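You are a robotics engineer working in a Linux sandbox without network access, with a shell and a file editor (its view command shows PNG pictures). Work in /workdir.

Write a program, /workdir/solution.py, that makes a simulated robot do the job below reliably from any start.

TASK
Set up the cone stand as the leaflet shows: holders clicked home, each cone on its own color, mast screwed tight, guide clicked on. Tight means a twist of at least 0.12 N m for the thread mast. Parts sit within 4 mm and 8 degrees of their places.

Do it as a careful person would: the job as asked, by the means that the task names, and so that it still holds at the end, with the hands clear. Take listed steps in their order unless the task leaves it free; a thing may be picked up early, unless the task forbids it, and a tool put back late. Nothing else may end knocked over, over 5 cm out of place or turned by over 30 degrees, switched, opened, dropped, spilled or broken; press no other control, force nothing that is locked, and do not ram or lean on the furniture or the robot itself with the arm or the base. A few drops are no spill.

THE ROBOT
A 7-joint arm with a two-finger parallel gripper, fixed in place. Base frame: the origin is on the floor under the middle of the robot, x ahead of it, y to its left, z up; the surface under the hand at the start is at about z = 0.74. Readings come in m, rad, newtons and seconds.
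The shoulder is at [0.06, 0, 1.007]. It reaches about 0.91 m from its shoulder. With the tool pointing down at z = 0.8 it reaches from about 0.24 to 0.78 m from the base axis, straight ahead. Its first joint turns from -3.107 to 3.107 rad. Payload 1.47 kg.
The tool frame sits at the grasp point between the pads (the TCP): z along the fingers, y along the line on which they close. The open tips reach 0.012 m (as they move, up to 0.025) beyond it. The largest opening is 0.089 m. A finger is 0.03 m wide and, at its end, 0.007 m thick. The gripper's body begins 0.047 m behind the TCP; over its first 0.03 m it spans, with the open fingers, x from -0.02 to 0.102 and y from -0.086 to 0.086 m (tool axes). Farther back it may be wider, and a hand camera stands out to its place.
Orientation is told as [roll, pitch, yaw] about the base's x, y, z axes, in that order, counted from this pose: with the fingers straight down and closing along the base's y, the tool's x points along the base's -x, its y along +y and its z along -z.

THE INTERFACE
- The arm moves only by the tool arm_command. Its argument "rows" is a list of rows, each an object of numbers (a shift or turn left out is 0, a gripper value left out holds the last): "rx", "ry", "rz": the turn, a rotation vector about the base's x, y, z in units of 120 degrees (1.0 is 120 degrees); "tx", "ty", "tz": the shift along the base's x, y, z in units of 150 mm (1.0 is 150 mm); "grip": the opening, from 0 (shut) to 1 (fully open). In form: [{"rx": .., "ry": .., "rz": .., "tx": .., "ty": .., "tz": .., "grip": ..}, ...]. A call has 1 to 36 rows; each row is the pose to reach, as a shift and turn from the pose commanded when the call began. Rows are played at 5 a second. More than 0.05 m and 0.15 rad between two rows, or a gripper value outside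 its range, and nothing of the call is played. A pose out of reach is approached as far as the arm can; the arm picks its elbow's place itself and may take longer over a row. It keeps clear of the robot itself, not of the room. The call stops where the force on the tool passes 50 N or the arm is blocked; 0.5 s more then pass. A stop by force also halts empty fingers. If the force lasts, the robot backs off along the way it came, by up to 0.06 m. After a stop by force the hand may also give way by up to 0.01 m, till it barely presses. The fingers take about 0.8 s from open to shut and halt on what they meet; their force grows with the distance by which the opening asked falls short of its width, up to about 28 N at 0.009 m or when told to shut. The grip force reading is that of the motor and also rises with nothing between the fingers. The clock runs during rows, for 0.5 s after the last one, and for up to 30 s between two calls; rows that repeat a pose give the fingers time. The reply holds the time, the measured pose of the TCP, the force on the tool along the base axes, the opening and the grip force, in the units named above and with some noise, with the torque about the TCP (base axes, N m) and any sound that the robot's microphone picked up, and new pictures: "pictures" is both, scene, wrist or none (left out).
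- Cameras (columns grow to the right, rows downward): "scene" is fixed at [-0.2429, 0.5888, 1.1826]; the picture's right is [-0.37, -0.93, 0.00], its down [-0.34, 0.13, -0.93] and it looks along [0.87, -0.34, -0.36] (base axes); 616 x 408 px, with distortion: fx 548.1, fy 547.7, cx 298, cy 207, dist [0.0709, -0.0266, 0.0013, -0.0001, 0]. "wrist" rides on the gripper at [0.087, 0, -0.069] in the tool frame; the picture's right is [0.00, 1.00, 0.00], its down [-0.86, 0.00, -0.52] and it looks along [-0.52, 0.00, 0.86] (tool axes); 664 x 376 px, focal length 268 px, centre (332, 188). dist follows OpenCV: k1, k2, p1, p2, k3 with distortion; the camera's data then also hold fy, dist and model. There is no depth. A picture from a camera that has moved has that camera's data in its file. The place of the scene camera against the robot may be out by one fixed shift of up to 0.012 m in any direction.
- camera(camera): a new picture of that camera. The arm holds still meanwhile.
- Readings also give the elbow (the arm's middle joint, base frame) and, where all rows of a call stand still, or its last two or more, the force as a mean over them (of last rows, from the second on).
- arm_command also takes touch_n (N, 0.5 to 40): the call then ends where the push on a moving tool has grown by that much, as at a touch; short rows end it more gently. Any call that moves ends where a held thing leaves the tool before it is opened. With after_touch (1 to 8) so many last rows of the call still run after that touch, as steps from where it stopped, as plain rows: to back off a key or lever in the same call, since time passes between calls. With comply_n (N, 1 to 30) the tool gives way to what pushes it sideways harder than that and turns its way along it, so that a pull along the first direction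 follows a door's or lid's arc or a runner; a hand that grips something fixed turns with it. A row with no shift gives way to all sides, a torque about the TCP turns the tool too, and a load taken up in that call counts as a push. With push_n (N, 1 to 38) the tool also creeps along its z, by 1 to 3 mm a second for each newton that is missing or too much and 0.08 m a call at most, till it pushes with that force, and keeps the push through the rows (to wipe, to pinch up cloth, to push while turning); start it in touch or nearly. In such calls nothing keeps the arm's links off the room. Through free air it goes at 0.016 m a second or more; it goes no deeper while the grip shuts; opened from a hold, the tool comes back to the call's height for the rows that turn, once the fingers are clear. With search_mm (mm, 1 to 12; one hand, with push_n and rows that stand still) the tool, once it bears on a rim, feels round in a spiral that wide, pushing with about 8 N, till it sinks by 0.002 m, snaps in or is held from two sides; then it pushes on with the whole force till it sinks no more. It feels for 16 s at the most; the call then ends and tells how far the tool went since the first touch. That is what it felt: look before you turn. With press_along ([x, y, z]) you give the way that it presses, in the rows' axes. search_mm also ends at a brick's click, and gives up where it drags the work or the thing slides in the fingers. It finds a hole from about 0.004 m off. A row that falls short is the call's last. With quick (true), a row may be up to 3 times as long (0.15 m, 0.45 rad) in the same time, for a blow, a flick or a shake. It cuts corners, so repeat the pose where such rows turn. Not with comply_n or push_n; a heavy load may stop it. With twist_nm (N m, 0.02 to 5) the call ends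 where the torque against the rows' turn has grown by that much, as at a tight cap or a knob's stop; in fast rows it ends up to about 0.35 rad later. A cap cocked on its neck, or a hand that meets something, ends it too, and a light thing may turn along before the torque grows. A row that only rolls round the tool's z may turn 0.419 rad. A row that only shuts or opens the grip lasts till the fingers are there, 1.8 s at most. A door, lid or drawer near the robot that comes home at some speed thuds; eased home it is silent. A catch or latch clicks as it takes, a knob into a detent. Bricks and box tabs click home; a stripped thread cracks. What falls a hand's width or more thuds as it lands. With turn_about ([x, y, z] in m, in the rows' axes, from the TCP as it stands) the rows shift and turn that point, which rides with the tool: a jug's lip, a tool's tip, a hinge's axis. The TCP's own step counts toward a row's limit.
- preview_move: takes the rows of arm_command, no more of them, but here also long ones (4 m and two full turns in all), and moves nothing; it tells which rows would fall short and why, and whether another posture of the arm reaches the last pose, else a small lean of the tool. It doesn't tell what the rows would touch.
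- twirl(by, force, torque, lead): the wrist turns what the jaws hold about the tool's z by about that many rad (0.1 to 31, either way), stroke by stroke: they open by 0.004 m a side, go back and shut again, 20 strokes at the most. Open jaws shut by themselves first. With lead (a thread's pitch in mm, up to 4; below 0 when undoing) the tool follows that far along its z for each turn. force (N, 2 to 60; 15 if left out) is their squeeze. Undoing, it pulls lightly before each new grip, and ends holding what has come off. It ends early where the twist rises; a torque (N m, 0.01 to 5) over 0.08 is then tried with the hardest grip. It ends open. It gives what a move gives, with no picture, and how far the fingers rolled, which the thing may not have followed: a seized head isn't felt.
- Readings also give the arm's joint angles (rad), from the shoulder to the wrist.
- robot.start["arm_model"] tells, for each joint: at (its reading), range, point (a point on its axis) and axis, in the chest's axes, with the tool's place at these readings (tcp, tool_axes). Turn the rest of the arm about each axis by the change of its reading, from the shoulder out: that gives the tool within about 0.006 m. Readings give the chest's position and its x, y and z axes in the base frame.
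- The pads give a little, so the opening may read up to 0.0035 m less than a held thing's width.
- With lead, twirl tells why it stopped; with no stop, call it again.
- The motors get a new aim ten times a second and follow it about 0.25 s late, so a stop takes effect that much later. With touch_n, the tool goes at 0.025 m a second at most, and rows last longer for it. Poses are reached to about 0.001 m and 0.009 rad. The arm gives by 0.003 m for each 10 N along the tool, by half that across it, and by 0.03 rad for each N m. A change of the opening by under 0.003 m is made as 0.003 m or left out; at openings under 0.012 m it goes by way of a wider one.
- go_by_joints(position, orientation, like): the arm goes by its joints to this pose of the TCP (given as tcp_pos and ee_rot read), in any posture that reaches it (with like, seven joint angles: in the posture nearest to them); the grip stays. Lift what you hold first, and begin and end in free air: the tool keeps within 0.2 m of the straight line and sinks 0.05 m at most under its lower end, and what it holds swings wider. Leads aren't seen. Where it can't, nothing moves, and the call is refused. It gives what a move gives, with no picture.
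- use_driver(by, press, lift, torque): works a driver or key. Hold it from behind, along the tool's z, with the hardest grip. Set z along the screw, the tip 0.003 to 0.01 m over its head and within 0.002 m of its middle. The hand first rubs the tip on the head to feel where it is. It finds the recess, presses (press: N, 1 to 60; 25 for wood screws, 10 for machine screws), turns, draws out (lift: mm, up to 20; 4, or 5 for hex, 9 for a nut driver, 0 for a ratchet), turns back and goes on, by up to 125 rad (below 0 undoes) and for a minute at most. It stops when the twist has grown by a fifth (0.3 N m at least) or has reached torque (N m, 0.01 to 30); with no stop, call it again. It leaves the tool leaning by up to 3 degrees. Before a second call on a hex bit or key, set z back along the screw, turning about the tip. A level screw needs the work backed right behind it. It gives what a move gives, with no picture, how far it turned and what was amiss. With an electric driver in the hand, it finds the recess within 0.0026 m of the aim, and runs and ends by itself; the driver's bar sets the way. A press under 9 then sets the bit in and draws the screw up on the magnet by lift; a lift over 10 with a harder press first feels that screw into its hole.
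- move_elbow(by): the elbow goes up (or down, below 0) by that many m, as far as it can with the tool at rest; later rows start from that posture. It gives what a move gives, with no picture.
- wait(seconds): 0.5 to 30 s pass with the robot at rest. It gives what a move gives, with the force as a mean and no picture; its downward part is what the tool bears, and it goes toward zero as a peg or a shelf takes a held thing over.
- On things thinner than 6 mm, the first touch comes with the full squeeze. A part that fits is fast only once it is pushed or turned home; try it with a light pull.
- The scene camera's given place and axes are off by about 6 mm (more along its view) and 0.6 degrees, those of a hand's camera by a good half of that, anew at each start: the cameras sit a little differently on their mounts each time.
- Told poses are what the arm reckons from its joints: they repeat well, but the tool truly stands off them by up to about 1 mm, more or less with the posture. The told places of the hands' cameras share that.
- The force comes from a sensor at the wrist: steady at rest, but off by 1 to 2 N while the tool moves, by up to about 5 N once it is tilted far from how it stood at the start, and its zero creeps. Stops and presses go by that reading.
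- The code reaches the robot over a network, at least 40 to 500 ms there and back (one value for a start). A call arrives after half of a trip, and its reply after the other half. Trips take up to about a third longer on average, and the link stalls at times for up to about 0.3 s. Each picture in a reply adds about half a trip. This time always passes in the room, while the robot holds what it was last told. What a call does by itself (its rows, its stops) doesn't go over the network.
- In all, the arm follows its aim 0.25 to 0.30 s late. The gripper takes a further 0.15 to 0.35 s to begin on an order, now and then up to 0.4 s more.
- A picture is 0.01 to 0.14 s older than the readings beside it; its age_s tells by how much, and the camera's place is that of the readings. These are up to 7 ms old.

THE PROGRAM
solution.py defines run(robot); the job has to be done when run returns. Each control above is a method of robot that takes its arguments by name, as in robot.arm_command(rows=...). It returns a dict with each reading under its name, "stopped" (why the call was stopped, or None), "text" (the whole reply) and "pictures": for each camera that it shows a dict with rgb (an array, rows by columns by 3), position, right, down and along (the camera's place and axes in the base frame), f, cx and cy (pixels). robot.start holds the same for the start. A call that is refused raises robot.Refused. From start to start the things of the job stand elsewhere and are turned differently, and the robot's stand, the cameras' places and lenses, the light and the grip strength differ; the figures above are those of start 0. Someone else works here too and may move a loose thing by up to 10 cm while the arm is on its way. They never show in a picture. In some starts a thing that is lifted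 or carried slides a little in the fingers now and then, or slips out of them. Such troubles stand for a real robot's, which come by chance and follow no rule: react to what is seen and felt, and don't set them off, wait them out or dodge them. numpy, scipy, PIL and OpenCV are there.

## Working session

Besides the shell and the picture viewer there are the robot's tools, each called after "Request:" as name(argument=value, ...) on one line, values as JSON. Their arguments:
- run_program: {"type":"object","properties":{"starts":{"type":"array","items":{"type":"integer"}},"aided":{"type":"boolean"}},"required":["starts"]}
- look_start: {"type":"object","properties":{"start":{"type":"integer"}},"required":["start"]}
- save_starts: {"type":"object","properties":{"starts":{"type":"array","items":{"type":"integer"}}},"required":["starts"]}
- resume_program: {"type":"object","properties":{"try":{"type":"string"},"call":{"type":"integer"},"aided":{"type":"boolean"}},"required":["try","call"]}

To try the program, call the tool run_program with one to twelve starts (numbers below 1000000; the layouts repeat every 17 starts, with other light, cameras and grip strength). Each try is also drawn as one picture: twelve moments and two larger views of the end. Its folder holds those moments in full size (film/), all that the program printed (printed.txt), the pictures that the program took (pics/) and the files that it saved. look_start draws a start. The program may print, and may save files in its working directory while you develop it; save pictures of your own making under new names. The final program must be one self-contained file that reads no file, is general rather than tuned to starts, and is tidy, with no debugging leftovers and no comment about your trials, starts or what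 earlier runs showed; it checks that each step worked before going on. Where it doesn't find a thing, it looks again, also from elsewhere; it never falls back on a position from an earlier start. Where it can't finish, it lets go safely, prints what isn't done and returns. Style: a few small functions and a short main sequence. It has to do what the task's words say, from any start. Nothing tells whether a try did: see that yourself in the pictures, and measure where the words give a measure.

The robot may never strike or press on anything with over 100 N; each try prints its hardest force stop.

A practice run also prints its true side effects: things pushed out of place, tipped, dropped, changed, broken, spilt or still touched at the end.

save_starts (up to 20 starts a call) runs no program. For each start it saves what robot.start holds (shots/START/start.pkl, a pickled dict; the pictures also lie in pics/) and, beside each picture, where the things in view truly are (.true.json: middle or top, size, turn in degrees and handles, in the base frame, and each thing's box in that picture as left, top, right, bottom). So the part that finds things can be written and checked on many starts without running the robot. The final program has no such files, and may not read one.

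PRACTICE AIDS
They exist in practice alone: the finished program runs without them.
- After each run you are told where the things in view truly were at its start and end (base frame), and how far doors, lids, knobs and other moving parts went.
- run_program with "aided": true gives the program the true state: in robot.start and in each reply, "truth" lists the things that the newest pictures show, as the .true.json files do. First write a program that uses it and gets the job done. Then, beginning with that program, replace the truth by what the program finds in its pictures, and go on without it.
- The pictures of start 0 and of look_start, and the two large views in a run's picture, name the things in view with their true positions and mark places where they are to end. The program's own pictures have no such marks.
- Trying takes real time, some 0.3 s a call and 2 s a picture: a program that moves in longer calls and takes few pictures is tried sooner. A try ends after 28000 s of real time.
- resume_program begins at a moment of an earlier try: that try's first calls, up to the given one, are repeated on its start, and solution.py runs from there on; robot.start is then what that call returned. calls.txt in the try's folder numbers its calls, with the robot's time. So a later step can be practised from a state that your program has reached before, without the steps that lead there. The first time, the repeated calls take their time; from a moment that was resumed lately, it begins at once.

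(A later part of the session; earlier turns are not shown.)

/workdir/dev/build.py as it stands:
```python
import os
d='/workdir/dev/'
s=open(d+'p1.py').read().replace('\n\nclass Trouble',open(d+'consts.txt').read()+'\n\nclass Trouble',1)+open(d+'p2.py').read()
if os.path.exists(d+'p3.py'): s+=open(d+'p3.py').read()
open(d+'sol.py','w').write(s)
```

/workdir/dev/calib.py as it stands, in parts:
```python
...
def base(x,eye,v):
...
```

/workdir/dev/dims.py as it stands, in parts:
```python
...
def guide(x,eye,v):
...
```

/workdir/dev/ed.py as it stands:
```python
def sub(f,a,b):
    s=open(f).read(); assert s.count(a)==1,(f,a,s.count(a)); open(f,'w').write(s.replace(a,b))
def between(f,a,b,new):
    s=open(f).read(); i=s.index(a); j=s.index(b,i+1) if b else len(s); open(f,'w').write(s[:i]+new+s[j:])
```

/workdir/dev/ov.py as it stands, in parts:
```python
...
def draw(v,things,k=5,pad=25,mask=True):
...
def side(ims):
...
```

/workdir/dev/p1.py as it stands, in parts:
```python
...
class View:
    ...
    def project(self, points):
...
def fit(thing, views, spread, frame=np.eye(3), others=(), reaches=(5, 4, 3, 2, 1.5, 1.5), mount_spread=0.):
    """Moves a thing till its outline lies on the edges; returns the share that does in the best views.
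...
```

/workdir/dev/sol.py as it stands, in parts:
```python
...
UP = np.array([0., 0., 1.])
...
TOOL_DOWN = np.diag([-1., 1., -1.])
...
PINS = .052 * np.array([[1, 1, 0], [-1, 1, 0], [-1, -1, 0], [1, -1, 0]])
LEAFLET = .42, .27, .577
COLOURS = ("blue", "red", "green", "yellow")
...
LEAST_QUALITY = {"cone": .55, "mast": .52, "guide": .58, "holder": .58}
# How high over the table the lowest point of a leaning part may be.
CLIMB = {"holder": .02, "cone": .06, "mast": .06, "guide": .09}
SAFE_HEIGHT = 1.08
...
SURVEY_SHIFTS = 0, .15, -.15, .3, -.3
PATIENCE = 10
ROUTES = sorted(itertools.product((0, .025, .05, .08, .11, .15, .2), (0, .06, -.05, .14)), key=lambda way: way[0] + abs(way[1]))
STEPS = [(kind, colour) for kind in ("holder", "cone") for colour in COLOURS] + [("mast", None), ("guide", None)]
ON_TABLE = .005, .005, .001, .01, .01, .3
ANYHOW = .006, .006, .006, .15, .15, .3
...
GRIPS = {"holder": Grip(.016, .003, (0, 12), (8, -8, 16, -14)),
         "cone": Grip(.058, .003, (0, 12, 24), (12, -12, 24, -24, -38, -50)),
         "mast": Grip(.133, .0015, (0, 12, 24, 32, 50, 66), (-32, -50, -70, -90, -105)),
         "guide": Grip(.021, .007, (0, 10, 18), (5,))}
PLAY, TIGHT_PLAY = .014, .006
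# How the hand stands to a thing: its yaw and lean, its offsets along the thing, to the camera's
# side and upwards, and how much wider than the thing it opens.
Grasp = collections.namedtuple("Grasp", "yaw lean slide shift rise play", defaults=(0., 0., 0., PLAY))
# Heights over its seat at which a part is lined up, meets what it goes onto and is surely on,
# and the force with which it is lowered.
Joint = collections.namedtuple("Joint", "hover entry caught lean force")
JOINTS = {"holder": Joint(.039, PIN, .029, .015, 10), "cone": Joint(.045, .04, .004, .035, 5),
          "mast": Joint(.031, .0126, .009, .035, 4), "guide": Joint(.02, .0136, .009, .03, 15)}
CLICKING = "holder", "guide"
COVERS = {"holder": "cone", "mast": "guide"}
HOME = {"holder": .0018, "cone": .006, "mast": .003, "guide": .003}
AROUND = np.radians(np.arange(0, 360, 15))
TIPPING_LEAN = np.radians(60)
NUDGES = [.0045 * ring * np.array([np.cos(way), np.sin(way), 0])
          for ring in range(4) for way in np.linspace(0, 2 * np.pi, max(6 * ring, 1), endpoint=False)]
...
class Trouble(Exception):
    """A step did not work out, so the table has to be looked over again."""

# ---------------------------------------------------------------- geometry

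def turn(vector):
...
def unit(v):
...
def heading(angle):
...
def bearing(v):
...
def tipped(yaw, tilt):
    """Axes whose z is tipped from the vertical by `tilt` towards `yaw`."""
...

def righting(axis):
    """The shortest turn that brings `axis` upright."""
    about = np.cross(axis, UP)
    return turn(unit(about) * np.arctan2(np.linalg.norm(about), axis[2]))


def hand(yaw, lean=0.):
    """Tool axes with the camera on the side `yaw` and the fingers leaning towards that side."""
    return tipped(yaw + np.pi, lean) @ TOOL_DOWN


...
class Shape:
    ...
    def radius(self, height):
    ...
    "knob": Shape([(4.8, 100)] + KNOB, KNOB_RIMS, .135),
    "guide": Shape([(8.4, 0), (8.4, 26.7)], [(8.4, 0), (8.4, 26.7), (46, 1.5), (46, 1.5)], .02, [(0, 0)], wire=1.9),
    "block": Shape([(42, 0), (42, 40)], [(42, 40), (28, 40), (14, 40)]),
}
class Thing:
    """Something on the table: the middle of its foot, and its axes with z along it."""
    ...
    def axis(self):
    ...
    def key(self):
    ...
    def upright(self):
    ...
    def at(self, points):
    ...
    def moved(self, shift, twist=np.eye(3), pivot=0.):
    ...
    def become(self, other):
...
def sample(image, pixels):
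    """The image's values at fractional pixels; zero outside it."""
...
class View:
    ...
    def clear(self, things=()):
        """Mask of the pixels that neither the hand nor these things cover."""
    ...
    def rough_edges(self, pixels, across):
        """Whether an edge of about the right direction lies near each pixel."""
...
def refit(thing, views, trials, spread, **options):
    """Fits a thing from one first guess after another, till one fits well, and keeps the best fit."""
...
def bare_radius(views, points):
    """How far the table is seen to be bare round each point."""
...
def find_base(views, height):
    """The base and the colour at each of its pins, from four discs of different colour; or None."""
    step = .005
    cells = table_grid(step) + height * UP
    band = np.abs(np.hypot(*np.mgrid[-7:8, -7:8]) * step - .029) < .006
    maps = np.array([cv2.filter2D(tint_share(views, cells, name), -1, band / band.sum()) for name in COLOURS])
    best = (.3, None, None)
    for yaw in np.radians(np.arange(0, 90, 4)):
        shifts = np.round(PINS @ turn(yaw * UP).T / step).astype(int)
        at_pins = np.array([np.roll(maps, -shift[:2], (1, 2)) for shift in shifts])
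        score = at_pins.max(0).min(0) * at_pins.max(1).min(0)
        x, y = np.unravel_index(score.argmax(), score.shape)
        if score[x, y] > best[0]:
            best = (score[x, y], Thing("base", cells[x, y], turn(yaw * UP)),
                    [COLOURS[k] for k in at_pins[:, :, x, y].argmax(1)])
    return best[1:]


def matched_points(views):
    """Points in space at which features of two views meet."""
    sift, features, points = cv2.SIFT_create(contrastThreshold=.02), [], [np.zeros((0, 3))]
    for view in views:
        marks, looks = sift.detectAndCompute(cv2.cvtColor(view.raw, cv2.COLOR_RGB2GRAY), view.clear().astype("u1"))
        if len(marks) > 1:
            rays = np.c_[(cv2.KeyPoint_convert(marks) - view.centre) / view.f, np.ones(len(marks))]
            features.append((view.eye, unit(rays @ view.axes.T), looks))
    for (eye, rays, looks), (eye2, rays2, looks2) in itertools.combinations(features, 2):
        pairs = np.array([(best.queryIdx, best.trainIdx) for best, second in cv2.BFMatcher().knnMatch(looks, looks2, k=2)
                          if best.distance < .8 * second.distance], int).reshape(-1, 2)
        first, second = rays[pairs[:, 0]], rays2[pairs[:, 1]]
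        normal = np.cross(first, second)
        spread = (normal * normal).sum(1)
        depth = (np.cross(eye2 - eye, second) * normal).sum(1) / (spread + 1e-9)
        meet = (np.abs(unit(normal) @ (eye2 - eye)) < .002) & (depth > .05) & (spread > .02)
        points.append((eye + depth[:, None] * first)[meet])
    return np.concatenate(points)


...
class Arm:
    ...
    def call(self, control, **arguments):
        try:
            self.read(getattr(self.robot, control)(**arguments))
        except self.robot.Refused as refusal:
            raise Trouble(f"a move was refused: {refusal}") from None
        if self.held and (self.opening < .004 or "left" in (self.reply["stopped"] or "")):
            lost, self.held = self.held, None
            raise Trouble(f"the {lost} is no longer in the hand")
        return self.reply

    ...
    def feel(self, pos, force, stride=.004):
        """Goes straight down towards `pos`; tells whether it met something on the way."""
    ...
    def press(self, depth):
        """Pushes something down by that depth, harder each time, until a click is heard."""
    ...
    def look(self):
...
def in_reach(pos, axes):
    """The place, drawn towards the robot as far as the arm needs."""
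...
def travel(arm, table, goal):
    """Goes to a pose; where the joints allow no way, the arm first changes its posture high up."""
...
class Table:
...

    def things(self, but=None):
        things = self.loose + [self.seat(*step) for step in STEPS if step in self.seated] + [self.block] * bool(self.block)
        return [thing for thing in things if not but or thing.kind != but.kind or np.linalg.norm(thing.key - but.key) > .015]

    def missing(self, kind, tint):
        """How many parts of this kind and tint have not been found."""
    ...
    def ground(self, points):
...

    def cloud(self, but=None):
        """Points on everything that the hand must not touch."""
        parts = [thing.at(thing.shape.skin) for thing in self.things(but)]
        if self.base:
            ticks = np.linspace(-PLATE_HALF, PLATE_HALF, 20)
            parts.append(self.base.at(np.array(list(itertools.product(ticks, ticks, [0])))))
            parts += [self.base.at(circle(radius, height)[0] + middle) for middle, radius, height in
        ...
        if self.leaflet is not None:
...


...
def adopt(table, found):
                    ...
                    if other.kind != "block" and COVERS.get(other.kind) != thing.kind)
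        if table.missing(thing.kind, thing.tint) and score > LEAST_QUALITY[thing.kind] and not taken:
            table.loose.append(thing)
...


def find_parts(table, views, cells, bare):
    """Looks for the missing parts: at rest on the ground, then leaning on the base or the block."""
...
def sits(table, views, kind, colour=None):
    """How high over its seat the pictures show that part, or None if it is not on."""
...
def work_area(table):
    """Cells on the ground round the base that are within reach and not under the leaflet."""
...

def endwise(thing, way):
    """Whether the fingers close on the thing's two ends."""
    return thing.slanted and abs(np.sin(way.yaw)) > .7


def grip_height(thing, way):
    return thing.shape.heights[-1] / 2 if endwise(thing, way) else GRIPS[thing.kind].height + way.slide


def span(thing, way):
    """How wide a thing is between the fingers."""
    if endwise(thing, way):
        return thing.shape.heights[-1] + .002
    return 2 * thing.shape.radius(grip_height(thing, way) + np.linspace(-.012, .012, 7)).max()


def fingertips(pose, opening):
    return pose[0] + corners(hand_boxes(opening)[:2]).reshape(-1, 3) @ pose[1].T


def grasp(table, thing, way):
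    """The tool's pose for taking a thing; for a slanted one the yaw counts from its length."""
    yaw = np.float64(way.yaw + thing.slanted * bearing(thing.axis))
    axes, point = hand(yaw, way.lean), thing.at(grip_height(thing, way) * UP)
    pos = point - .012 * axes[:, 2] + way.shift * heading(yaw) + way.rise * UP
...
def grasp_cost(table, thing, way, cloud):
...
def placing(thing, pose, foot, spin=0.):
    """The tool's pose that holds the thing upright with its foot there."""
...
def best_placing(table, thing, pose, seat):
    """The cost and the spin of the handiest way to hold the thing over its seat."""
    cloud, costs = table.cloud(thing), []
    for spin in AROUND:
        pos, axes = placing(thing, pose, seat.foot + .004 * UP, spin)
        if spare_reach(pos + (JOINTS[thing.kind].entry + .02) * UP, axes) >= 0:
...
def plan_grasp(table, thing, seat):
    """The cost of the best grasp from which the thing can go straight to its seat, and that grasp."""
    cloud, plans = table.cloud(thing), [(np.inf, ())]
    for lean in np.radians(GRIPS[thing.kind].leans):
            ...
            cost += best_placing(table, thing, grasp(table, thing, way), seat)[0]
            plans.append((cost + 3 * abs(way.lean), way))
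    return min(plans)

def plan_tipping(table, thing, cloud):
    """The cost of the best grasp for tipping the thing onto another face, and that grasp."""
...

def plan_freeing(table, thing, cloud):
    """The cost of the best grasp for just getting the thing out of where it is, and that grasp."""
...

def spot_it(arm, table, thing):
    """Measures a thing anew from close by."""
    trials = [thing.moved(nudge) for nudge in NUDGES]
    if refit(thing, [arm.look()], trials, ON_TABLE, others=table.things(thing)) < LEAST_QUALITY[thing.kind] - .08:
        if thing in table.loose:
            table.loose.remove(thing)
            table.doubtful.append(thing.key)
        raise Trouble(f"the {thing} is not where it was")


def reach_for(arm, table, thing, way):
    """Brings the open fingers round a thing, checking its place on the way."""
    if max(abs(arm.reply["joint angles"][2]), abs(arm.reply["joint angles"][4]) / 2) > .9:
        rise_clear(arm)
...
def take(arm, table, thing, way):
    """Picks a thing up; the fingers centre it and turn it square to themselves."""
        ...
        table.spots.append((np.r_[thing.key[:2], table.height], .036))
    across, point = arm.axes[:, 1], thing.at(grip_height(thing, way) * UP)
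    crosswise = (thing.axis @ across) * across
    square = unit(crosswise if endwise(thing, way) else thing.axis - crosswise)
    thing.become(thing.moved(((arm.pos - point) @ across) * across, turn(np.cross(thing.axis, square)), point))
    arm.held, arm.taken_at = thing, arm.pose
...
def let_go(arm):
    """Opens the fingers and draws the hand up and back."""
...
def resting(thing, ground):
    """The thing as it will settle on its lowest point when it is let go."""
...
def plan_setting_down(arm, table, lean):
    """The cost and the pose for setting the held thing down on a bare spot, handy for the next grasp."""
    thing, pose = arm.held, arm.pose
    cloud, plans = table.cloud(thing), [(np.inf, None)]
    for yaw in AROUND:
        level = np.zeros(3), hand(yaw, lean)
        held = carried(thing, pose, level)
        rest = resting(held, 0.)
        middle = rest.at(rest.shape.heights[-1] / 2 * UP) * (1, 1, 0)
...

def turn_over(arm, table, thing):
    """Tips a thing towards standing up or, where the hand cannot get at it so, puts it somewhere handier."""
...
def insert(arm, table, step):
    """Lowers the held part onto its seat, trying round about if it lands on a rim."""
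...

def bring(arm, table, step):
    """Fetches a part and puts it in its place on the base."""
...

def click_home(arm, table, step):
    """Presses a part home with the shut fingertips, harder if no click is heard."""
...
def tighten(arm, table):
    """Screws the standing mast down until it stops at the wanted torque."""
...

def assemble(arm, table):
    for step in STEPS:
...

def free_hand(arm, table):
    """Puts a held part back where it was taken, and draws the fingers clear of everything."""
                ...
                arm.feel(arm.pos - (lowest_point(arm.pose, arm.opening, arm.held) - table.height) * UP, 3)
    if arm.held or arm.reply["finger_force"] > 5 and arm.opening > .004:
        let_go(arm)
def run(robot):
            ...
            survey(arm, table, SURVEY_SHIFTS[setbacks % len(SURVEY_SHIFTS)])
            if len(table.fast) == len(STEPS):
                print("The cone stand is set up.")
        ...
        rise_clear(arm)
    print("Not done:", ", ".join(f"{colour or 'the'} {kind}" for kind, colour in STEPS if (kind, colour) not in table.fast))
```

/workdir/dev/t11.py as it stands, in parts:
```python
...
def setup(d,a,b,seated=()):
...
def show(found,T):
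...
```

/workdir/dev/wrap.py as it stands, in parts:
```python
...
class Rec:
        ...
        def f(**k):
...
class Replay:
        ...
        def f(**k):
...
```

```bash
cd /workdir/dev; cat > e6.py <<'E'
from ed import *
# ---- p1
sub('p1.py','''def righting(axis):
    """The shortest turn that brings `axis` upright."""
    about = np.cross(axis, UP)
    return turn(unit(about) * np.arctan2(np.linalg.norm(about), axis[2]))


def hand(yaw, lean=0.):
    """Tool axes with the camera on the side `yaw` and the fingers leaning towards that side."""
    return tipped(yaw + np.pi, lean) @ TOOL_DOWN
''','''def righting(axis, goal=UP):
    """The shortest turn that brings `axis` onto `goal`."""
    about = np.cross(axis, goal)
    return turn(unit(about) * np.arctan2(np.linalg.norm(about), axis @ goal))


def hand(yaw, lean=0., roll=0.):
    """Tool axes with the camera on the side `yaw`; the fingers lean towards it and roll across it."""
    return tipped(yaw + np.pi, lean) @ TOOL_DOWN @ turn([roll, 0, 0])
''')
sub('p1.py','''.02, [(0, 0)], wire=1.9),''','''
                   .02, [(0, 0), (146, .027)], wire=1.9),''')
sub('p1.py','(46, 1.5)], \n','(46, 1.5)],\n')
sub('p1.py','''LEAFLET = .42''','''RING, RING_HEIGHT, WIRE, SPOKES = .046, .0015, .0038, np.radians(np.arange(0, 360, 60))
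LEAFLET = .42''')
sub('p1.py','''    """The base and the colour at each of its pins, from four discs of different colour; or None."""''',
'''    """The base, with its axes as the leaflet draws it from above, and the colour at each pin; or None."""''')
sub('p1.py','''            best = (score[x, y], Thing("base", cells[x, y], turn(yaw * UP)),
                    [COLOURS[k] for k in at_pins[:, :, x, y].argmax(1)])
''','''            first = at_pins[:, COLOURS.index("red"), x, y].argmax()
            best = (score[x, y], Thing("base", cells[x, y], turn((yaw + first * np.pi / 2) * UP)),
                    [COLOURS[k] for k in np.roll(at_pins[:, :, x, y].argmax(1), -first)])
''')
sub('p1.py','''def matched_points(views):''','''def find_spokes(guide, view):
    """The guide's axes, turned so that their x runs along a spoke."""
    turns = np.radians(np.arange(60))
    ways = heading(turns[:, None, None] + SPOKES[:, None]) @ guide.axes.T
    points = guide.at(RING_HEIGHT * UP) + np.linspace(.3, .9, 14)[:, None] * RING * ways
    pixels, across = view.across(points, ways)
    evidence = (view.rough_edges(pixels, across) * sample(view.clear(), pixels)).sum((1, 2))
    smoothed = sum(np.roll(evidence, shift) * (4 - abs(shift)) for shift in range(-3, 4))
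    return guide.axes @ turn(turns[smoothed.argmax()] * UP)


def matched_points(views):''')
# ---- consts
sub('consts.txt','"guide": .09}','"guide": .18}')
sub('consts.txt','''# How the hand stands to a thing: its yaw and lean, its offsets along the thing, to the camera's
# side and upwards, and how much wider than the thing it opens.
Grasp = collections.namedtuple("Grasp", "yaw lean slide shift rise play", defaults=(0., 0., 0., PLAY))''',
'''# How the hand stands to a thing: its yaw, lean and roll, its offsets along the thing, to the
# camera's side and upwards, and how much wider than the thing it opens.
Grasp = collections.namedtuple("Grasp", "yaw lean roll slide shift rise play", defaults=(0., 0., 0., 0., PLAY))''')
sub('consts.txt','''# Heights over its seat at which a part is lined up, meets what it goes onto and is surely on,
# and the force with which it is lowered.''','''# Heights over its seat at which a part is lined up, meets what it goes onto and is surely on;
# how far it may lean meanwhile, and the force with which it is lowered.''')
sub('consts.txt','CLICKING = "holder", "guide"','CLICKING, TIPPING = ("holder", "guide"), ("holder", "cone")')
sub('consts.txt','TIPPING_LEAN = np.radians(60)','TIPPING_LEAN, TIPPING_ROLL = np.radians((60, 35))')
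sub('consts.txt','PATIENCE = 10','PATIENCE, MOST_MOVES = 10, 8')
# ---- p2
sub('p2.py','self.opening < .004 or','self.opening < WIRE / 3 or')
sub('p2.py','''    def cloud(self, but=None):''','''    def on_plate(self, thing):
        return np.mean(self.ground(thing.at(thing.shape.skin)) > self.height) > .05

    def supports(self, thing):
        """Whether a thing in that pose could be resting on the ground or on something else."""
        skin = thing.at(thing.shape.skin)
        grounded = abs((skin[:, 2] - self.ground(skin)).min()) < .012
        return grounded or np.linalg.norm(self.cloud() - thing.key, axis=1).min() < .06

    def cloud(self, but=None):''')
sub('p2.py','''        if table.missing(thing.kind, thing.tint) and score > LEAST_QUALITY[thing.kind] and not taken:''',
'''        likely = score > LEAST_QUALITY[thing.kind] and not taken and table.supports(thing)
        if likely and table.missing(thing.kind, thing.tint):''')
# ---- p3
between('p3.py','def endwise(','def fingertips(','''def endwise(thing, way):
    """Whether the fingers close along the thing's axis: on its two ends, or on the guide's ring."""
    return thing.slanted and abs(np.sin(way.yaw)) > .7


def grip_point(thing, way):
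    if not endwise(thing, way):
        return thing.at((GRIPS[thing.kind].height + way.slide) * UP)
    if thing.kind == "guide":
        return max(thing.at(RING * heading(SPOKES + SPOKES[1] / 2) + RING_HEIGHT * UP), key=lambda point: point[2])
    return thing.at(thing.shape.heights[-1] / 2 * UP)


def span(thing, way):
    """How wide a thing is between the fingers."""
    if endwise(thing, way):
        return 2 * WIRE if thing.kind == "guide" else thing.shape.heights[-1] + .002
    return 2 * thing.shape.radius(GRIPS[thing.kind].height + way.slide + np.linspace(-.012, .012, 7)).max()


''')
sub('p3.py','axes, point = hand(yaw, way.lean), thing.at(grip_height(thing, way) * UP)','axes, point = hand(yaw, way.lean, way.roll), grip_point(thing, way)')
sub('p3.py','''    """The cost and the spin of the handiest way to hold the thing over its seat."""
    cloud, costs = table.cloud(thing), []
    for spin in AROUND:
''','''    """The cost and the spin of the handiest way to hold the thing over its seat, spokes as drawn."""
    cloud, costs = table.cloud(thing), []
    square = bearing(seat.axes[:, 0]) - bearing(righting(thing.axis) @ thing.axes[:, 0])
    for spin in square + (SPOKES if thing.kind == "guide" else AROUND):
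''')
between('p3.py','def plan_freeing(','def spot_it(','''def odd_grasps(thing):
    """All the grasps by which a thing can be lifted at all, each after a cost for its oddness."""
    quarters = (1, 3) if thing.kind == "guide" else range(4)
    yaws = [quarter * np.pi / 2 + skew for quarter in quarters for skew in (0, .2, -.2)] if thing.slanted else AROUND
    rolls = (0, .18, -.18, .35, -.35) if thing.slanted else (0,)
    slides = [slide / 1000 for slide in (0,) + GRIPS[thing.kind].slides if thing.slanted or slide >= 0]
    for yaw, lean, roll, rise, play in itertools.product(yaws, (-.4, -.2, 0, .2, .4), rolls, (0, .008), (PLAY, TIGHT_PLAY)):
        plain = Grasp(yaw, lean, roll, rise=rise, play=play)
        skew = thing.slanted * (abs(np.sin(yaw)) + 4 * abs(np.sin(2 * yaw)))
        odd = 3 + skew + abs(lean) + 4 * abs(roll) + 200 * rise + 250 * (PLAY - play)
        shifts = (.008, -.008, .016, -.016) if endwise(thing, plain) else () if thing.slanted else (.008, -.008)
        for way in [plain._replace(slide=slide) for slide in slides] + [plain._replace(shift=shift) for shift in shifts]:
            yield odd + (way.shift / .01) ** 2 + (4 * way.slide / thing.shape.heights[-1]) ** 2, way


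def plan_moving(table, thing):
    """A grasp and the hand's lean at the end: for tipping the thing up, else for just moving it; or None."""
    cloud, least, plan = table.cloud(thing), np.inf, None
    if not thing.upright and thing.kind in TIPPING:
        least, way = plan_tipping(table, thing, cloud)
        plan = (way, min(TIPPING_LEAN, way.lean + thing.tilt)) if least < np.inf else None
    for odd, way in sorted(odd_grasps(thing)):
        if odd < least and (cost := odd + grasp_cost(table, thing, way, cloud)) < least:
            least, plan = cost, (way, way.lean)
    return plan


''')
between('p3.py','def spot_it(','def reach_for(','''def spot_it(arm, table, thing):
    """Measures a thing anew from close by."""
    view, trials = arm.look(), [thing.moved(nudge) for nudge in NUDGES]
    if refit(thing, [view], trials, ON_TABLE, others=table.things(thing)) < LEAST_QUALITY[thing.kind] - .12:
        if thing in table.loose:
            table.loose.remove(thing)
            table.doubtful.append(thing.key)
        raise Trouble(f"the {thing} is not where it was")
    if thing.kind == "guide":
        thing.axes = find_spokes(thing, view)


''')
sub('p3.py','across, point = arm.axes[:, 1], thing.at(grip_height(thing, way) * UP)','across, point = arm.axes[:, 1], grip_point(thing, way)')
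sub('p3.py','turn(np.cross(thing.axis, square)), point))','righting(thing.axis, square), point))')
sub('p3.py','''    cloud, plans = table.cloud(thing), [(np.inf, None)]
    for yaw in AROUND:
        level = np.zeros(3), hand(yaw, lean)
''','''    cloud, plans = table.cloud(thing), [(np.inf, None)]
    roll = -TIPPING_ROLL * (thing.axis @ arm.axes[:, 1]) * (thing.kind == "guide")
    for yaw in AROUND:
        level = np.zeros(3), hand(yaw, lean, roll)
''')
between('p3.py','def turn_over(','# ------','''def movable_near(table, thing):
    """The thing, then what could be moved to get at it: loose parts and, on the plate, seated cones."""
    cones = [table.seat(*step) for step in STEPS if step in table.seated and step[0] == "cone"]
    others = sorted(table.loose + cones * int(table.on_plate(thing)), key=lambda other: np.linalg.norm(other.key - thing.key))
    return [other for other in others if other in cones or np.linalg.norm(other.key - thing.key) < .12]


def turn_over(arm, table, wanted):
    """Tips a thing towards standing up, or puts it somewhere handier, or else moves what is in the way."""
    for thing in movable_near(table, wanted):
        if plan := plan_moving(table, thing):
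            break
    else:
        raise Trouble(f"the hand cannot get at the {wanted}")
    if thing not in table.loose:
        table.unseat(("cone", thing.tint))
        table.loose.append(thing)
    take(arm, table, thing, plan[0])
    cost, goal = plan_setting_down(arm, table, plan[1])
    if cost == np.inf:
        raise Trouble(f"there is no free spot for the {thing}")
    travel(arm, table, (goal[0] + .03 * UP, goal[1]))
    arm.feel(goal[0] - .008 * UP, 3, .0015)
    rest = resting(thing, table.height)
    let_go(arm)
    thing.become(rest)


''')
sub('p2.py','''    def things(self, but=None):''','''    def unseat(self, step):
        self.seated.discard(step)
        self.fast.discard(step)

    def undone(self):
        return [step for step in STEPS if step not in self.fast]

    def things(self, but=None):''')
between('p3.py','def bring(','def click_home(','''def next_part(table, seat):
    """The part to handle next, strays on the plate first, and a grasp if it can go straight to the seat."""
    wanted = [thing for thing in table.loose if (thing.kind, thing.tint) == (seat.kind, seat.tint)]
    parts = [thing for thing in table.loose if table.on_plate(thing)] or wanted
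    if not parts:
        raise Trouble(f"no loose {seat} was found")
    thing = min(parts, key=lambda part: 0 if part.upright else 1 + plan_tipping(table, part, table.cloud(part))[0])
    ready = thing in wanted and (thing.upright or thing.kind not in TIPPING)
    return thing, ready and plan_grasp(table, thing, seat)


def bring(arm, table, step, thing, way):
    """Fetches a part and puts it in its place on the base."""
    take(arm, table, thing, way)
    seat = table.seat(*step)
    spin = best_placing(table, thing, arm.pose, seat)[1]
    pos, axes = placing(thing, arm.pose, seat.foot + (JOINTS[thing.kind].entry + .025) * UP, spin)
    travel(arm, table, (in_reach(pos, axes), axes))
    arm.clicked = False
    insert(arm, table, step)
    if thing.kind in CLICKING:
        arm.press(thing.foot[2] - seat.foot[2])
    table.loose.remove(thing)
    table.seated.add(step)
    let_go(arm)
    height = sits(table, [arm.look()], *step)
    if height is None:
        raise Trouble(f"the {thing} does not show in its place")
    if thing.kind == "cone" or thing.kind in CLICKING and arm.clicked and height < HOME[thing.kind]:
        table.fast.add(step)


''')
sub('p3.py','''    """The cost of the best grasp from which the thing can go straight to its seat, and that grasp."""
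    cloud, plans = table.cloud(thing), [(np.inf, ())]''','''    """The best grasp from which the thing can go straight to its seat; empty if there is none."""
    cloud, plans = table.cloud(thing), [(np.inf, ())]''')
sub('p3.py','''            plans.append((cost + 3 * abs(way.lean), way))
    return min(plans)''','''            plans.append((cost + 3 * abs(way.lean), way))
    return min(plans)[1]''')
between('p3.py','def assemble(','def free_hand(','''def fasten(arm, table, step):
    if step[0] == "mast":
        tighten(arm, table)
    elif step[0] in CLICKING:
        click_home(arm, table, step)
    table.fast.add(step)


def assemble(arm, table):
    """Works at the first step that is not done, until none is left."""
    moves = 0
    while table.undone():
        step = table.undone()[0]
        if step in table.seated:
            fasten(arm, table, step)
            continue
        thing, way = next_part(table, table.seat(*step))
        moves = 0 if way else moves + 1
        if way:
            bring(arm, table, step, thing, way)
        elif moves > MOST_MOVES:
            raise Trouble(f"the {thing} could not be got ready to go on")
        else:
            turn_over(arm, table, thing)


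''')
sub('p3.py','arm.opening > .004:','arm.opening > WIRE / 3:')
sub('p3.py','if len(table.fast) == len(STEPS):','if not table.undone():')
sub('p3.py','for kind, colour in STEPS if (kind, colour) not in table.fast))','for kind, colour in table.undone()))')
E
python3 e6.py && python3 build.py && cat > t14.py <<'E'
from t11 import *
import sol
# offline: finder + planner on the failed drop scenes
A=sol.adopt
def ad(T,found):
    if found: print('    %.0fs'%(time.time()-t0),found[0][1].kind,show([f for f in found if T.supports(f[1])],T),flush=True)
    A(T,found)
sol.adopt=ad; sol.PARTS=[('guide','dark'),('mast','dark')]
jobs=[('112',415,8),('115',392,8),('116',330,8),('117',347,8),('117',381,8),('117',420,8),('119',343,8),('123',394,8),('123',428,8),('118',420,9),('118',454,9),('113',494,9),('113',528,9),('122',465,9)]
for d,b,n in jobs:
    if len(sys.argv)>1 and d not in sys.argv[1:]: continue
    d='/workdir/runs/031_start'+d; T,V=setup(d,0,b,STEPS[:n]); print(d[-3:],b)
    cells=work_area(T); bare=bare_radius(V,cells); t0=time.time(); find_parts(T,V,cells,bare)
    seat=T.seat(*STEPS[n])
    try: thing,way=next_part(T,seat)
    except Trouble as e: print('    ',e); continue
    t0=time.time(); print('     next',thing,'on plate',T.on_plate(thing),way and np.round(way,3))
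    for k in range(4):
        if way: break
        for u in movable_near(T,thing):
            p=plan_moving(T,u)
            if p: break
        print('     move',u,p and np.round(p[0],3),'%.1fs'%(time.time()-t0))
        if u is thing or not p: break
        T.unseat(('cone',u.tint))
E
python3 t14.py
```

```text
112 415
    2s guide 0.83 [ 0.754 -0.009  0.76 ] 0 | 0.49 [ 0.886 -0.152  0.757] 4 | 0.31 [ 0.887 -0.034  0.749] 143
    5s mast 0.59 [0.561 0.346 0.769] 86 | 0.19 [0.571 0.318 0.769] 86 | 0.18 [ 0.279 -0.069  0.883] 5
     next mast on plate True ()
     move blue cone [0.524 0.    0.    0.    0.    0.    0.014] 4.0s
     move red cone [0.524 0.    0.    0.    0.    0.    0.014] 7.9s
     move yellow cone [0.524 0.    0.    0.    0.    0.    0.014] 11.4s
     move green cone [0.262 0.    0.    0.    0.    0.    0.014] 14.6s
115 392
    2s guide 0.83 [0.605 0.208 0.76 ] 0 | 0.55 [ 0.816 -0.081  0.757] 5 | 0.32 [0.935 0.04  0.742] 153
    5s mast 0.62 [0.69  0.472 0.75 ] 92 | 0.19 [-0.047  0.231  0.751] 88 | 0.18 [0.594 0.599 0.882] 3
     next mast on plate False ()
     move mast [3.142 0.4   0.35  0.    0.    0.    0.014] 0.1s
116 330
    2s guide 0.84 [0.682 0.215 0.76 ] 0 | 0.48 [ 0.777 -0.189  0.755] 5 | 0.40 [-0.11   0.173  0.754] 141
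    4s mast 0.68 [0.386 0.329 0.769] 88 | 0.19 [0.218 0.708 0.88 ] 4 | 0.18 [ 0.361 -0.299  0.88 ] 5
     next mast on plate True ()
     move green cone [0.785 0.    0.    0.    0.    0.    0.014] 4.6s
     move yellow cone [0.785 0.    0.    0.    0.    0.    0.014] 9.0s
     move mast [3.142 0.4   0.35  0.    0.    0.    0.006] 11.4s
117 347
    2s guide 0.82 [0.638 0.229 0.76 ] 0 | 0.53 [ 0.742 -0.153  0.757] 5 | 0.37 [-0.106  0.168  0.758] 3
    4s mast 0.18 [0.914 0.116 0.878] 3 | 0.18 [0.696 0.15  0.749] 82 | 0.16 [0.227 0.787 0.878] 4
    27s mast 0.45 [0.452 0.222 0.758] 107 | 0.38 [0.482 0.314 0.785] 71 | 0.38 [0.398 0.205 0.827] 32
     no loose mast was found
117 381
    2s guide 0.82 [0.638 0.23  0.76 ] 0 | 0.44 [ 0.742 -0.152  0.758] 4 | 0.22 [ 0.857 -0.024  0.745] 147
    4s mast 0.37 [-0.08   0.234  0.756] 100 | 0.18 [0.119 0.26  0.881] 5 | 0.17 [ 0.269 -0.023  0.881] 5
    32s mast 0.47 [0.446 0.214 0.767] 123 | 0.45 [0.519 0.288 0.749] 103 | 0.42 [0.499 0.311 0.754] 78
     no loose mast was found
117 420
    2s guide 0.82 [0.638 0.229 0.76 ] 0 | 0.46 [-0.096  0.166  0.75 ] 157 | 0.43 [ 0.744 -0.15   0.76 ] 5
    4s mast 0.46 [0.456 0.311 0.763] 89 | 0.20 [0.448 0.754 0.879] 3 | 0.19 [0.288 0.803 0.751] 83
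    30s mast 0.47 [0.465 0.347 0.75 ] 111 | 0.45 [0.456 0.311 0.763] 89 | 0.44 [0.41  0.195 0.851] 147
     no loose mast was found
119 343
    2s guide 0.87 [0.681 0.3   0.761] 0 | 0.50 [ 0.817 -0.081  0.757] 5 | 0.39 [0.932 0.031 0.741] 154
    4s mast 0.72 [0.603 0.551 0.754] 99 | 0.39 [0.517 0.319 0.748] 99 | 0.20 [0.674 0.184 0.752] 79
     next mast on plate True ()
     move blue cone [0.785 0.2   0.    0.    0.    0.    0.014] 2.2s
     move mast [-0.2    0.4    0.     0.     0.     0.     0.014] 2.9s
123 394
    2s guide 0.81 [0.679 0.295 0.76 ] 0 | 0.47 [ 0.777 -0.117  0.757] 6 | 0.33 [-0.116  0.149  0.762] 0
    3s mast 0.19 [0.007 0.228 0.881] 5 | 0.19 [0.753 0.134 0.75 ] 80 | 0.18 [ 0.305 -0.265  0.882] 3
    27s mast 0.45 [0.387 0.199 0.833] 39 | 0.42 [0.748 0.151 0.777] 155 | 0.36 [0.194 0.187 0.769] 125
     no loose mast was found
123 428
    2s guide 0.79 [0.679 0.295 0.76 ] 0 | 0.35 [-0.107  0.166  0.76 ] 3 | 0.21 [0.773 0.011 0.76 ] 3
    4s mast 0.18 [-0.064  0.238  0.759] 93 | 0.17 [-0.034  0.23   0.748] 87 | 0.17 [0.755 0.134 0.755] 87
    30s mast 0.59 [0.494 0.317 0.767] 84 | 0.51 [0.579 0.343 0.748] 101 | 0.44 [0.349 0.282 0.852] 147
     next mast on plate True ()
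     move mast [ 3.142  0.     0.    -0.05   0.     0.     0.014] 0.1s
118 420
    2s guide 0.54 [ 0.814 -0.224  0.757] 6 | 0.33 [0.269 0.68  0.752] 144 | 0.33 [0.397 0.676 0.758] 0
    43s guide 0.47 [0.548 0.279 0.805] 71 | 0.46 [0.524 0.192 0.895] 55 | 0.40 [0.479 0.137 0.751] 148
     no loose guide was found
118 454
    2s guide 0.46 [ 0.813 -0.226  0.755] 5 | 0.33 [ 0.813 -0.107  0.748] 147 | 0.32 [0.364 0.757 0.761] 2
    47s guide 0.53 [0.524 0.192 0.895] 55 | 0.45 [0.448 0.141 0.776] 104 | 0.45 [0.492 0.219 0.849] 90
     no loose guide was found
113 494
    2s guide 0.73 [0.609 0.408 0.751] 147 | 0.48 [ 0.674 -0.081  0.759] 4 | 0.36 [-0.105  0.165  0.758] 2
     next guide on plate False ()
     move guide [ 1.571  0.    -0.35   0.    -0.008  0.008  0.014] 0.9s
113 528
    2s guide 0.75 [0.609 0.408 0.751] 148 | 0.54 [ 0.675 -0.08   0.759] 4 | 0.33 [0.783 0.033 0.759] 4
     next guide on plate False ()
     move guide [ 1.571  0.    -0.35   0.    -0.008  0.008  0.014] 0.9s
122 465
    2s guide 0.77 [0.624 0.137 0.75 ] 148 | 0.46 [ 0.85  -0.259  0.755] 5 | 0.29 [ 0.848 -0.137  0.751] 146
     next guide on plate True ()
     move guide [ 4.512 -0.2    0.     0.     0.016  0.     0.014] 3.4s
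```

```bash
cd /workdir/dev; cat > e7.py <<'E'
from ed import *
between('p1.py','def find_spokes(','def matched_points(','''def fit_spokes(guide, views):
    """Turns the guide's axes so that their x runs along a spoke; returns how clearly the spokes show."""
    turns = np.radians(np.arange(60))
    ways = heading(turns[:, None, None] + SPOKES[:, None]) @ guide.axes.T
    points = guide.at(RING_HEIGHT * UP) + np.linspace(.3, .9, 14)[:, None] * RING * ways
    evidence, count = 0, 30
    for view in views:
        pixels, across = view.across(points, ways)
        shown = sample(view.clear(), pixels)
        evidence, count = evidence + (view.rough_edges(pixels, across) * shown).sum((1, 2)), count + shown.sum((1, 2))
    share = sum(np.roll(evidence / count, shift) * (4 - abs(shift)) for shift in range(-3, 4)) / 16
    guide.axes = guide.axes @ turn(turns[share.argmax()] * UP)
    return np.ptp(share)


''')
sub('p3.py','thing.axes = find_spokes(thing, view)','fit_spokes(thing, [view])')
E
python3 e7.py; python3 build.py; cat > t15.py <<'E'
from t11 import *
import sol
def show2(found,T,V):
    keep=[]
    for q,t in sorted(found,key=lambda o:-o[0]):
        if all(np.linalg.norm(t.key-u.key)>.026 for _,u in keep): keep.append((q,t))
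    return ' | '.join('%.2f/%.2f %s %d'%(q,fit_spokes(t,V),t.key.round(2),np.degrees(t.tilt)) for q,t in keep[:3])
A=sol.adopt
def ad(T,found):
    if found: print('    ',show2([f for f in found if T.supports(f[1])],T,V),flush=True)
    A(T,found)
sol.adopt=ad; sol.PARTS=[('guide','dark')]
jobs=[('112',415,8),('115',392,8),('116',330,8),('117',347,8),('119',343,8),('123',394,8),('118',420,9),('118',454,9),('118',488,9),('113',494,9),('113',528,9),('122',465,9)]
for d,b,n in jobs:
    d='/workdir/runs/031_start'+d; T,V=setup(d,0,b,STEPS[:n]); print(d[-3:],b,end='')
    cells=work_area(T); bare=bare_radius(V,cells); find_parts(T,V,cells,bare)
    if n==8:
        g=T.loose[0]; r=Replay(d); print('      spin',np.degrees(bearing(g.axes[:,0])).round(0)%60)
E
python3 t15.py; sed -i 's/for k in range(4):/for k in range(5):/' t14.py; python3 t14.py 112
```

```text
112 415     0.83/0.86 [ 0.75 -0.01  0.76] 0 | 0.49/0.22 [ 0.89 -0.15  0.76] 4 | 0.31/0.05 [ 0.89 -0.03  0.75] 143
      spin 43.0
115 392     0.83/0.77 [0.61 0.21 0.76] 0 | 0.55/0.08 [ 0.82 -0.08  0.76] 5 | 0.32/0.07 [0.94 0.04 0.74] 153
      spin 24.0
116 330     0.84/0.89 [0.68 0.21 0.76] 0 | 0.48/0.14 [ 0.78 -0.19  0.76] 5 | 0.40/0.13 [-0.11  0.17  0.75] 141
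      spin 36.0
117 347     0.82/0.89 [0.64 0.23 0.76] 0 | 0.53/0.17 [ 0.74 -0.15  0.76] 5 | 0.37/0.21 [-0.11  0.17  0.76] 3
      spin 49.0
119 343     0.87/0.85 [0.68 0.3  0.76] 0 | 0.50/0.07 [ 0.82 -0.08  0.76] 5 | 0.43/0.14 [0.55 0.51 0.78] 2
      spin 45.0
123 394     0.81/0.86 [0.68 0.29 0.76] 0 | 0.47/0.14 [ 0.78 -0.12  0.76] 6 | 0.33/0.25 [-0.12  0.15  0.76] 0
      spin 39.0
118 420     0.54/0.12 [ 0.81 -0.22  0.76] 6 | 0.33/0.19 [0.27 0.68 0.75] 144 | 0.33/0.08 [0.4  0.68 0.76] 0
     0.49/0.13 [0.49 0.29 0.78] 36 | 0.47/0.13 [0.55 0.28 0.81] 71 | 0.46/0.16 [0.52 0.19 0.89] 55
118 454     0.46/0.16 [ 0.81 -0.23  0.76] 5 | 0.33/0.12 [ 0.81 -0.11  0.75] 147 | 0.32/0.13 [0.36 0.76 0.76] 2
     0.53/0.20 [0.52 0.19 0.89] 55 | 0.48/0.19 [0.5  0.19 0.88] 125 | 0.45/0.13 [0.45 0.14 0.78] 104
118 488     0.54/0.17 [ 0.81 -0.22  0.76] 5 | 0.35/0.17 [0.42 0.67 0.75] 146 | 0.33/0.09 [0.43 0.71 0.75] 146
     0.49/0.18 [0.49 0.2  0.87] 124 | 0.45/0.26 [0.52 0.19 0.89] 55 | 0.36/0.07 [0.49 0.28 0.83] 107
113 494     0.73/0.63 [0.61 0.41 0.75] 147 | 0.48/0.07 [ 0.67 -0.08  0.76] 4 | 0.36/0.25 [-0.1   0.17  0.76] 2
113 528     0.75/0.69 [0.61 0.41 0.75] 148 | 0.54/0.08 [ 0.67 -0.08  0.76] 4 | 0.33/0.10 [0.78 0.03 0.76] 4
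122 465     0.77/0.54 [0.62 0.14 0.75] 148 | 0.46/0.22 [ 0.85 -0.26  0.76] 5 | 0.38/0.09 [0.46 0.23 0.76] 144
112 415
    2s guide 0.83 [ 0.754 -0.009  0.76 ] 0 | 0.49 [ 0.886 -0.152  0.757] 4 | 0.31 [ 0.887 -0.034  0.749] 143
    5s mast 0.59 [0.561 0.346 0.769] 86 | 0.19 [0.571 0.318 0.769] 86 | 0.18 [ 0.279 -0.069  0.883] 5
     next mast on plate True ()
     move blue cone [0.524 0.    0.    0.    0.    0.    0.014] 3.8s
     move red cone [0.524 0.    0.    0.    0.    0.    0.014] 7.5s
     move yellow cone [0.524 0.    0.    0.    0.    0.    0.014] 10.9s
     move green cone [0.262 0.    0.    0.    0.    0.    0.014] 13.9s
     move mast [ 2.942 -0.4    0.35  -0.032  0.     0.     0.006] 16.0s
```

```bash
cd /workdir/dev; cat > e8.py <<'E'
from ed import *
sub('p1.py','turns = np.radians(np.arange(60))','turns = np.radians(np.arange(0, 60, 2))')
sub('p1.py','''    share = sum(np.roll(evidence / count, shift) * (4 - abs(shift)) for shift in range(-3, 4)) / 16
    guide.axes = guide.axes @ turn(turns[share.argmax()] * UP)
    return np.ptp(share)
''','''    wave = np.mean(evidence / count * np.exp(1j * len(SPOKES) * turns))
    guide.axes = guide.axes @ turn(np.angle(wave) / len(SPOKES) * UP)
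    return 4 * abs(wave)
''')
E
python3 e8.py; python3 build.py; python3 t15.py; cat > t16.py <<'E'
from t11 import *
import ov
d='/workdir/runs/031_start118'; T,V=setup(d,0,454,STEPS[:9])
g=Thing('guide',np.zeros(3),tipped(0.,np.radians(55)),'dark')
best=[]
for yaw in np.radians(np.arange(-60,60,15)):
    a=tipped(yaw,np.radians(55)); g=Thing('guide',np.array([.524,.192,.895])-.02*a[:,2],a,'dark'); q=fit(g,V,ANYHOW,others=T.things(),reaches=(6,4,3,2,1.5,1.5)); best.append((q,g)); print(round(q,2),g.key,np.degrees(g.tilt),fit_spokes(g,V))
g=max(best,key=lambda o:o[0])[1]
W=sorted(V,key=lambda v:-sample(v.clear(),v.project(g.at(g.shape.skin))).mean())[:3]
cv2.imwrite('/tmp/a.png',ov.side([ov.draw(v,[g],k=3,pad=10) for v in W]))
E
python3 t16.py
```

```text
112 415     0.83/0.93 [ 0.75 -0.01  0.76] 0 | 0.49/0.22 [ 0.89 -0.15  0.76] 4 | 0.31/0.02 [ 0.89 -0.03  0.75] 143
      spin 39.0
115 392     0.83/0.81 [0.61 0.21 0.76] 0 | 0.55/0.05 [ 0.82 -0.08  0.76] 5 | 0.32/0.02 [0.94 0.04 0.74] 153
      spin 20.0
116 330     0.84/0.95 [0.68 0.21 0.76] 0 | 0.48/0.11 [ 0.78 -0.19  0.76] 5 | 0.40/0.02 [-0.11  0.17  0.75] 141
      spin 41.0
117 347     0.82/0.92 [0.64 0.23 0.76] 0 | 0.53/0.15 [ 0.74 -0.15  0.76] 5 | 0.37/0.20 [-0.11  0.17  0.76] 3
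      spin 45.0
119 343     0.87/0.89 [0.68 0.3  0.76] 0 | 0.50/0.06 [ 0.82 -0.08  0.76] 5 | 0.43/0.12 [0.55 0.51 0.78] 2
      spin 49.0
123 394     0.81/0.88 [0.68 0.29 0.76] 0 | 0.47/0.13 [ 0.78 -0.12  0.76] 6 | 0.33/0.22 [-0.12  0.15  0.76] 0
      spin 35.0
118 420     0.54/0.11 [ 0.81 -0.22  0.76] 6 | 0.33/0.14 [0.27 0.68 0.75] 144 | 0.33/0.06 [0.4  0.68 0.76] 0
     0.49/0.11 [0.49 0.29 0.78] 36 | 0.47/0.10 [0.55 0.28 0.81] 71 | 0.46/0.15 [0.52 0.19 0.89] 55
118 454     0.46/0.13 [ 0.81 -0.23  0.76] 5 | 0.33/0.07 [ 0.81 -0.11  0.75] 147 | 0.32/0.05 [0.36 0.76 0.76] 2
     0.53/0.16 [0.52 0.19 0.89] 55 | 0.48/0.15 [0.5  0.19 0.88] 125 | 0.45/0.05 [0.45 0.14 0.78] 104
118 488     0.54/0.16 [ 0.81 -0.22  0.76] 5 | 0.35/0.14 [0.42 0.67 0.75] 146 | 0.33/0.05 [0.43 0.71 0.75] 146
     0.49/0.15 [0.49 0.2  0.87] 124 | 0.45/0.23 [0.52 0.19 0.89] 55 | 0.36/0.03 [0.49 0.28 0.83] 107
113 494     0.73/0.59 [0.61 0.41 0.75] 147 | 0.48/0.03 [ 0.67 -0.08  0.76] 4 | 0.36/0.22 [-0.1   0.17  0.76] 2
113 528     0.75/0.63 [0.61 0.41 0.75] 148 | 0.54/0.06 [ 0.67 -0.08  0.76] 4 | 0.33/0.08 [0.78 0.03 0.76] 4
122 465     0.77/0.52 [0.62 0.14 0.75] 148 | 0.46/0.22 [ 0.85 -0.26  0.76] 5 | 0.38/0.02 [0.46 0.23 0.76] 144
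0.26 [0.5245 0.1919 0.8953] 54.81554231382098 0.07288668480492555
0.28 [0.524  0.192  0.8945] 54.2374233711293 0.1290714440699177
0.31 [0.5244 0.1919 0.8935] 54.660992031092555 0.08497480371323611
0.51 [0.5246 0.1911 0.8935] 56.74242201845799 0.21970250373175926
0.52 [0.5241 0.1921 0.8942] 55.80375217502536 0.17497090595420964
0.4 [0.5237 0.1922 0.8949] 54.712377500568614 0.0757792783688406
0.24 [0.5241 0.1919 0.894 ] 54.668029451467035 0.04812824056135655
0.22 [0.5248 0.1917 0.8941] 53.82798089106109 0.08643574260217514
```

View /tmp/a.png

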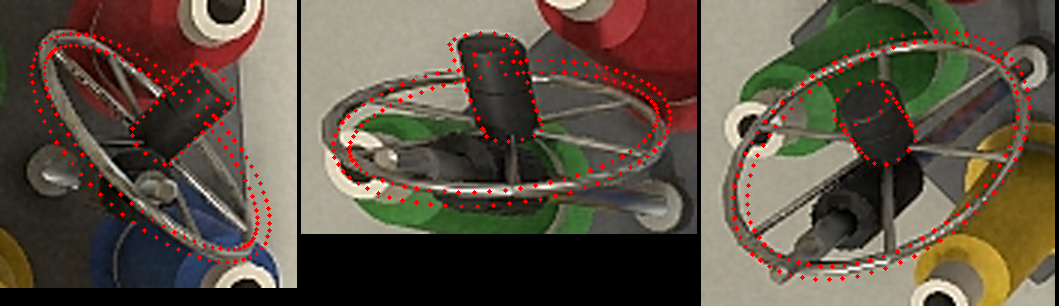

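```bash
cd /workdir/dev; cat > t16.py <<'E'
from t11 import *
import ov
d='/workdir/runs/031_start118'
for b in 420,454:
  T,V=setup(d,0,b,STEPS[:9])
  for reaches in (6,4,3,2,1.5,1.5),(10,8,6,4,3,2,1.5,1.5),(6,6,5,5,4,4,3,2,1.5,1.5):
    s=''
    for tilt in 36,54,72:
      for yaw in np.radians((-20,0)):
        a=tipped(yaw,np.radians(tilt)); g=Thing('guide',np.array([.524,.192,.895])-.02*a[:,2],a,'dark'); q=fit(g,V,ANYHOW,others=T.things(),reaches=reaches); s+=' %.2f/%.2f(%d,%d)'%(q,fit_spokes(g,V),np.degrees(g.tilt),np.degrees(bearing(g.axis)))
    print(b,reaches,s)
E
python3 t16.py
```

```text
420 (6, 4, 3, 2, 1.5, 1.5)  0.32/0.05(37,-19) 0.36/0.12(38,0) 0.44/0.15(54,-17) 0.47/0.16(55,-1) 0.32/0.08(71,-18) 0.37/0.12(71,-1)
420 (10, 8, 6, 4, 3, 2, 1.5, 1.5)  0.33/0.09(41,-14) 0.40/0.10(39,0) 0.51/0.20(55,-12) 0.53/0.19(57,-3) 0.37/0.15(69,-15) 0.53/0.22(66,-3)
420 (6, 6, 5, 5, 4, 4, 3, 2, 1.5, 1.5)  0.30/0.08(39,-16) 0.36/0.11(39,0) 0.50/0.20(55,-13) 0.52/0.19(57,-3) 0.33/0.10(70,-16) 0.49/0.20(67,-3)
454 (6, 4, 3, 2, 1.5, 1.5)  0.32/0.04(36,-18) 0.33/0.11(36,0) 0.42/0.19(54,-18) 0.54/0.17(55,-1) 0.33/0.07(71,-19) 0.41/0.13(70,-1)
454 (10, 8, 6, 4, 3, 2, 1.5, 1.5)  0.34/0.03(38,-17) 0.33/0.07(39,-1) 0.47/0.22(55,-13) 0.53/0.24(57,-3) 0.42/0.16(68,-15) 0.48/0.19(68,-3)
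454 (6, 6, 5, 5, 4, 4, 3, 2, 1.5, 1.5)  0.33/0.04(37,-17) 0.34/0.13(37,0) 0.46/0.20(54,-15) 0.52/0.23(57,-3) 0.43/0.13(69,-16) 0.48/0.17(68,-2)
```

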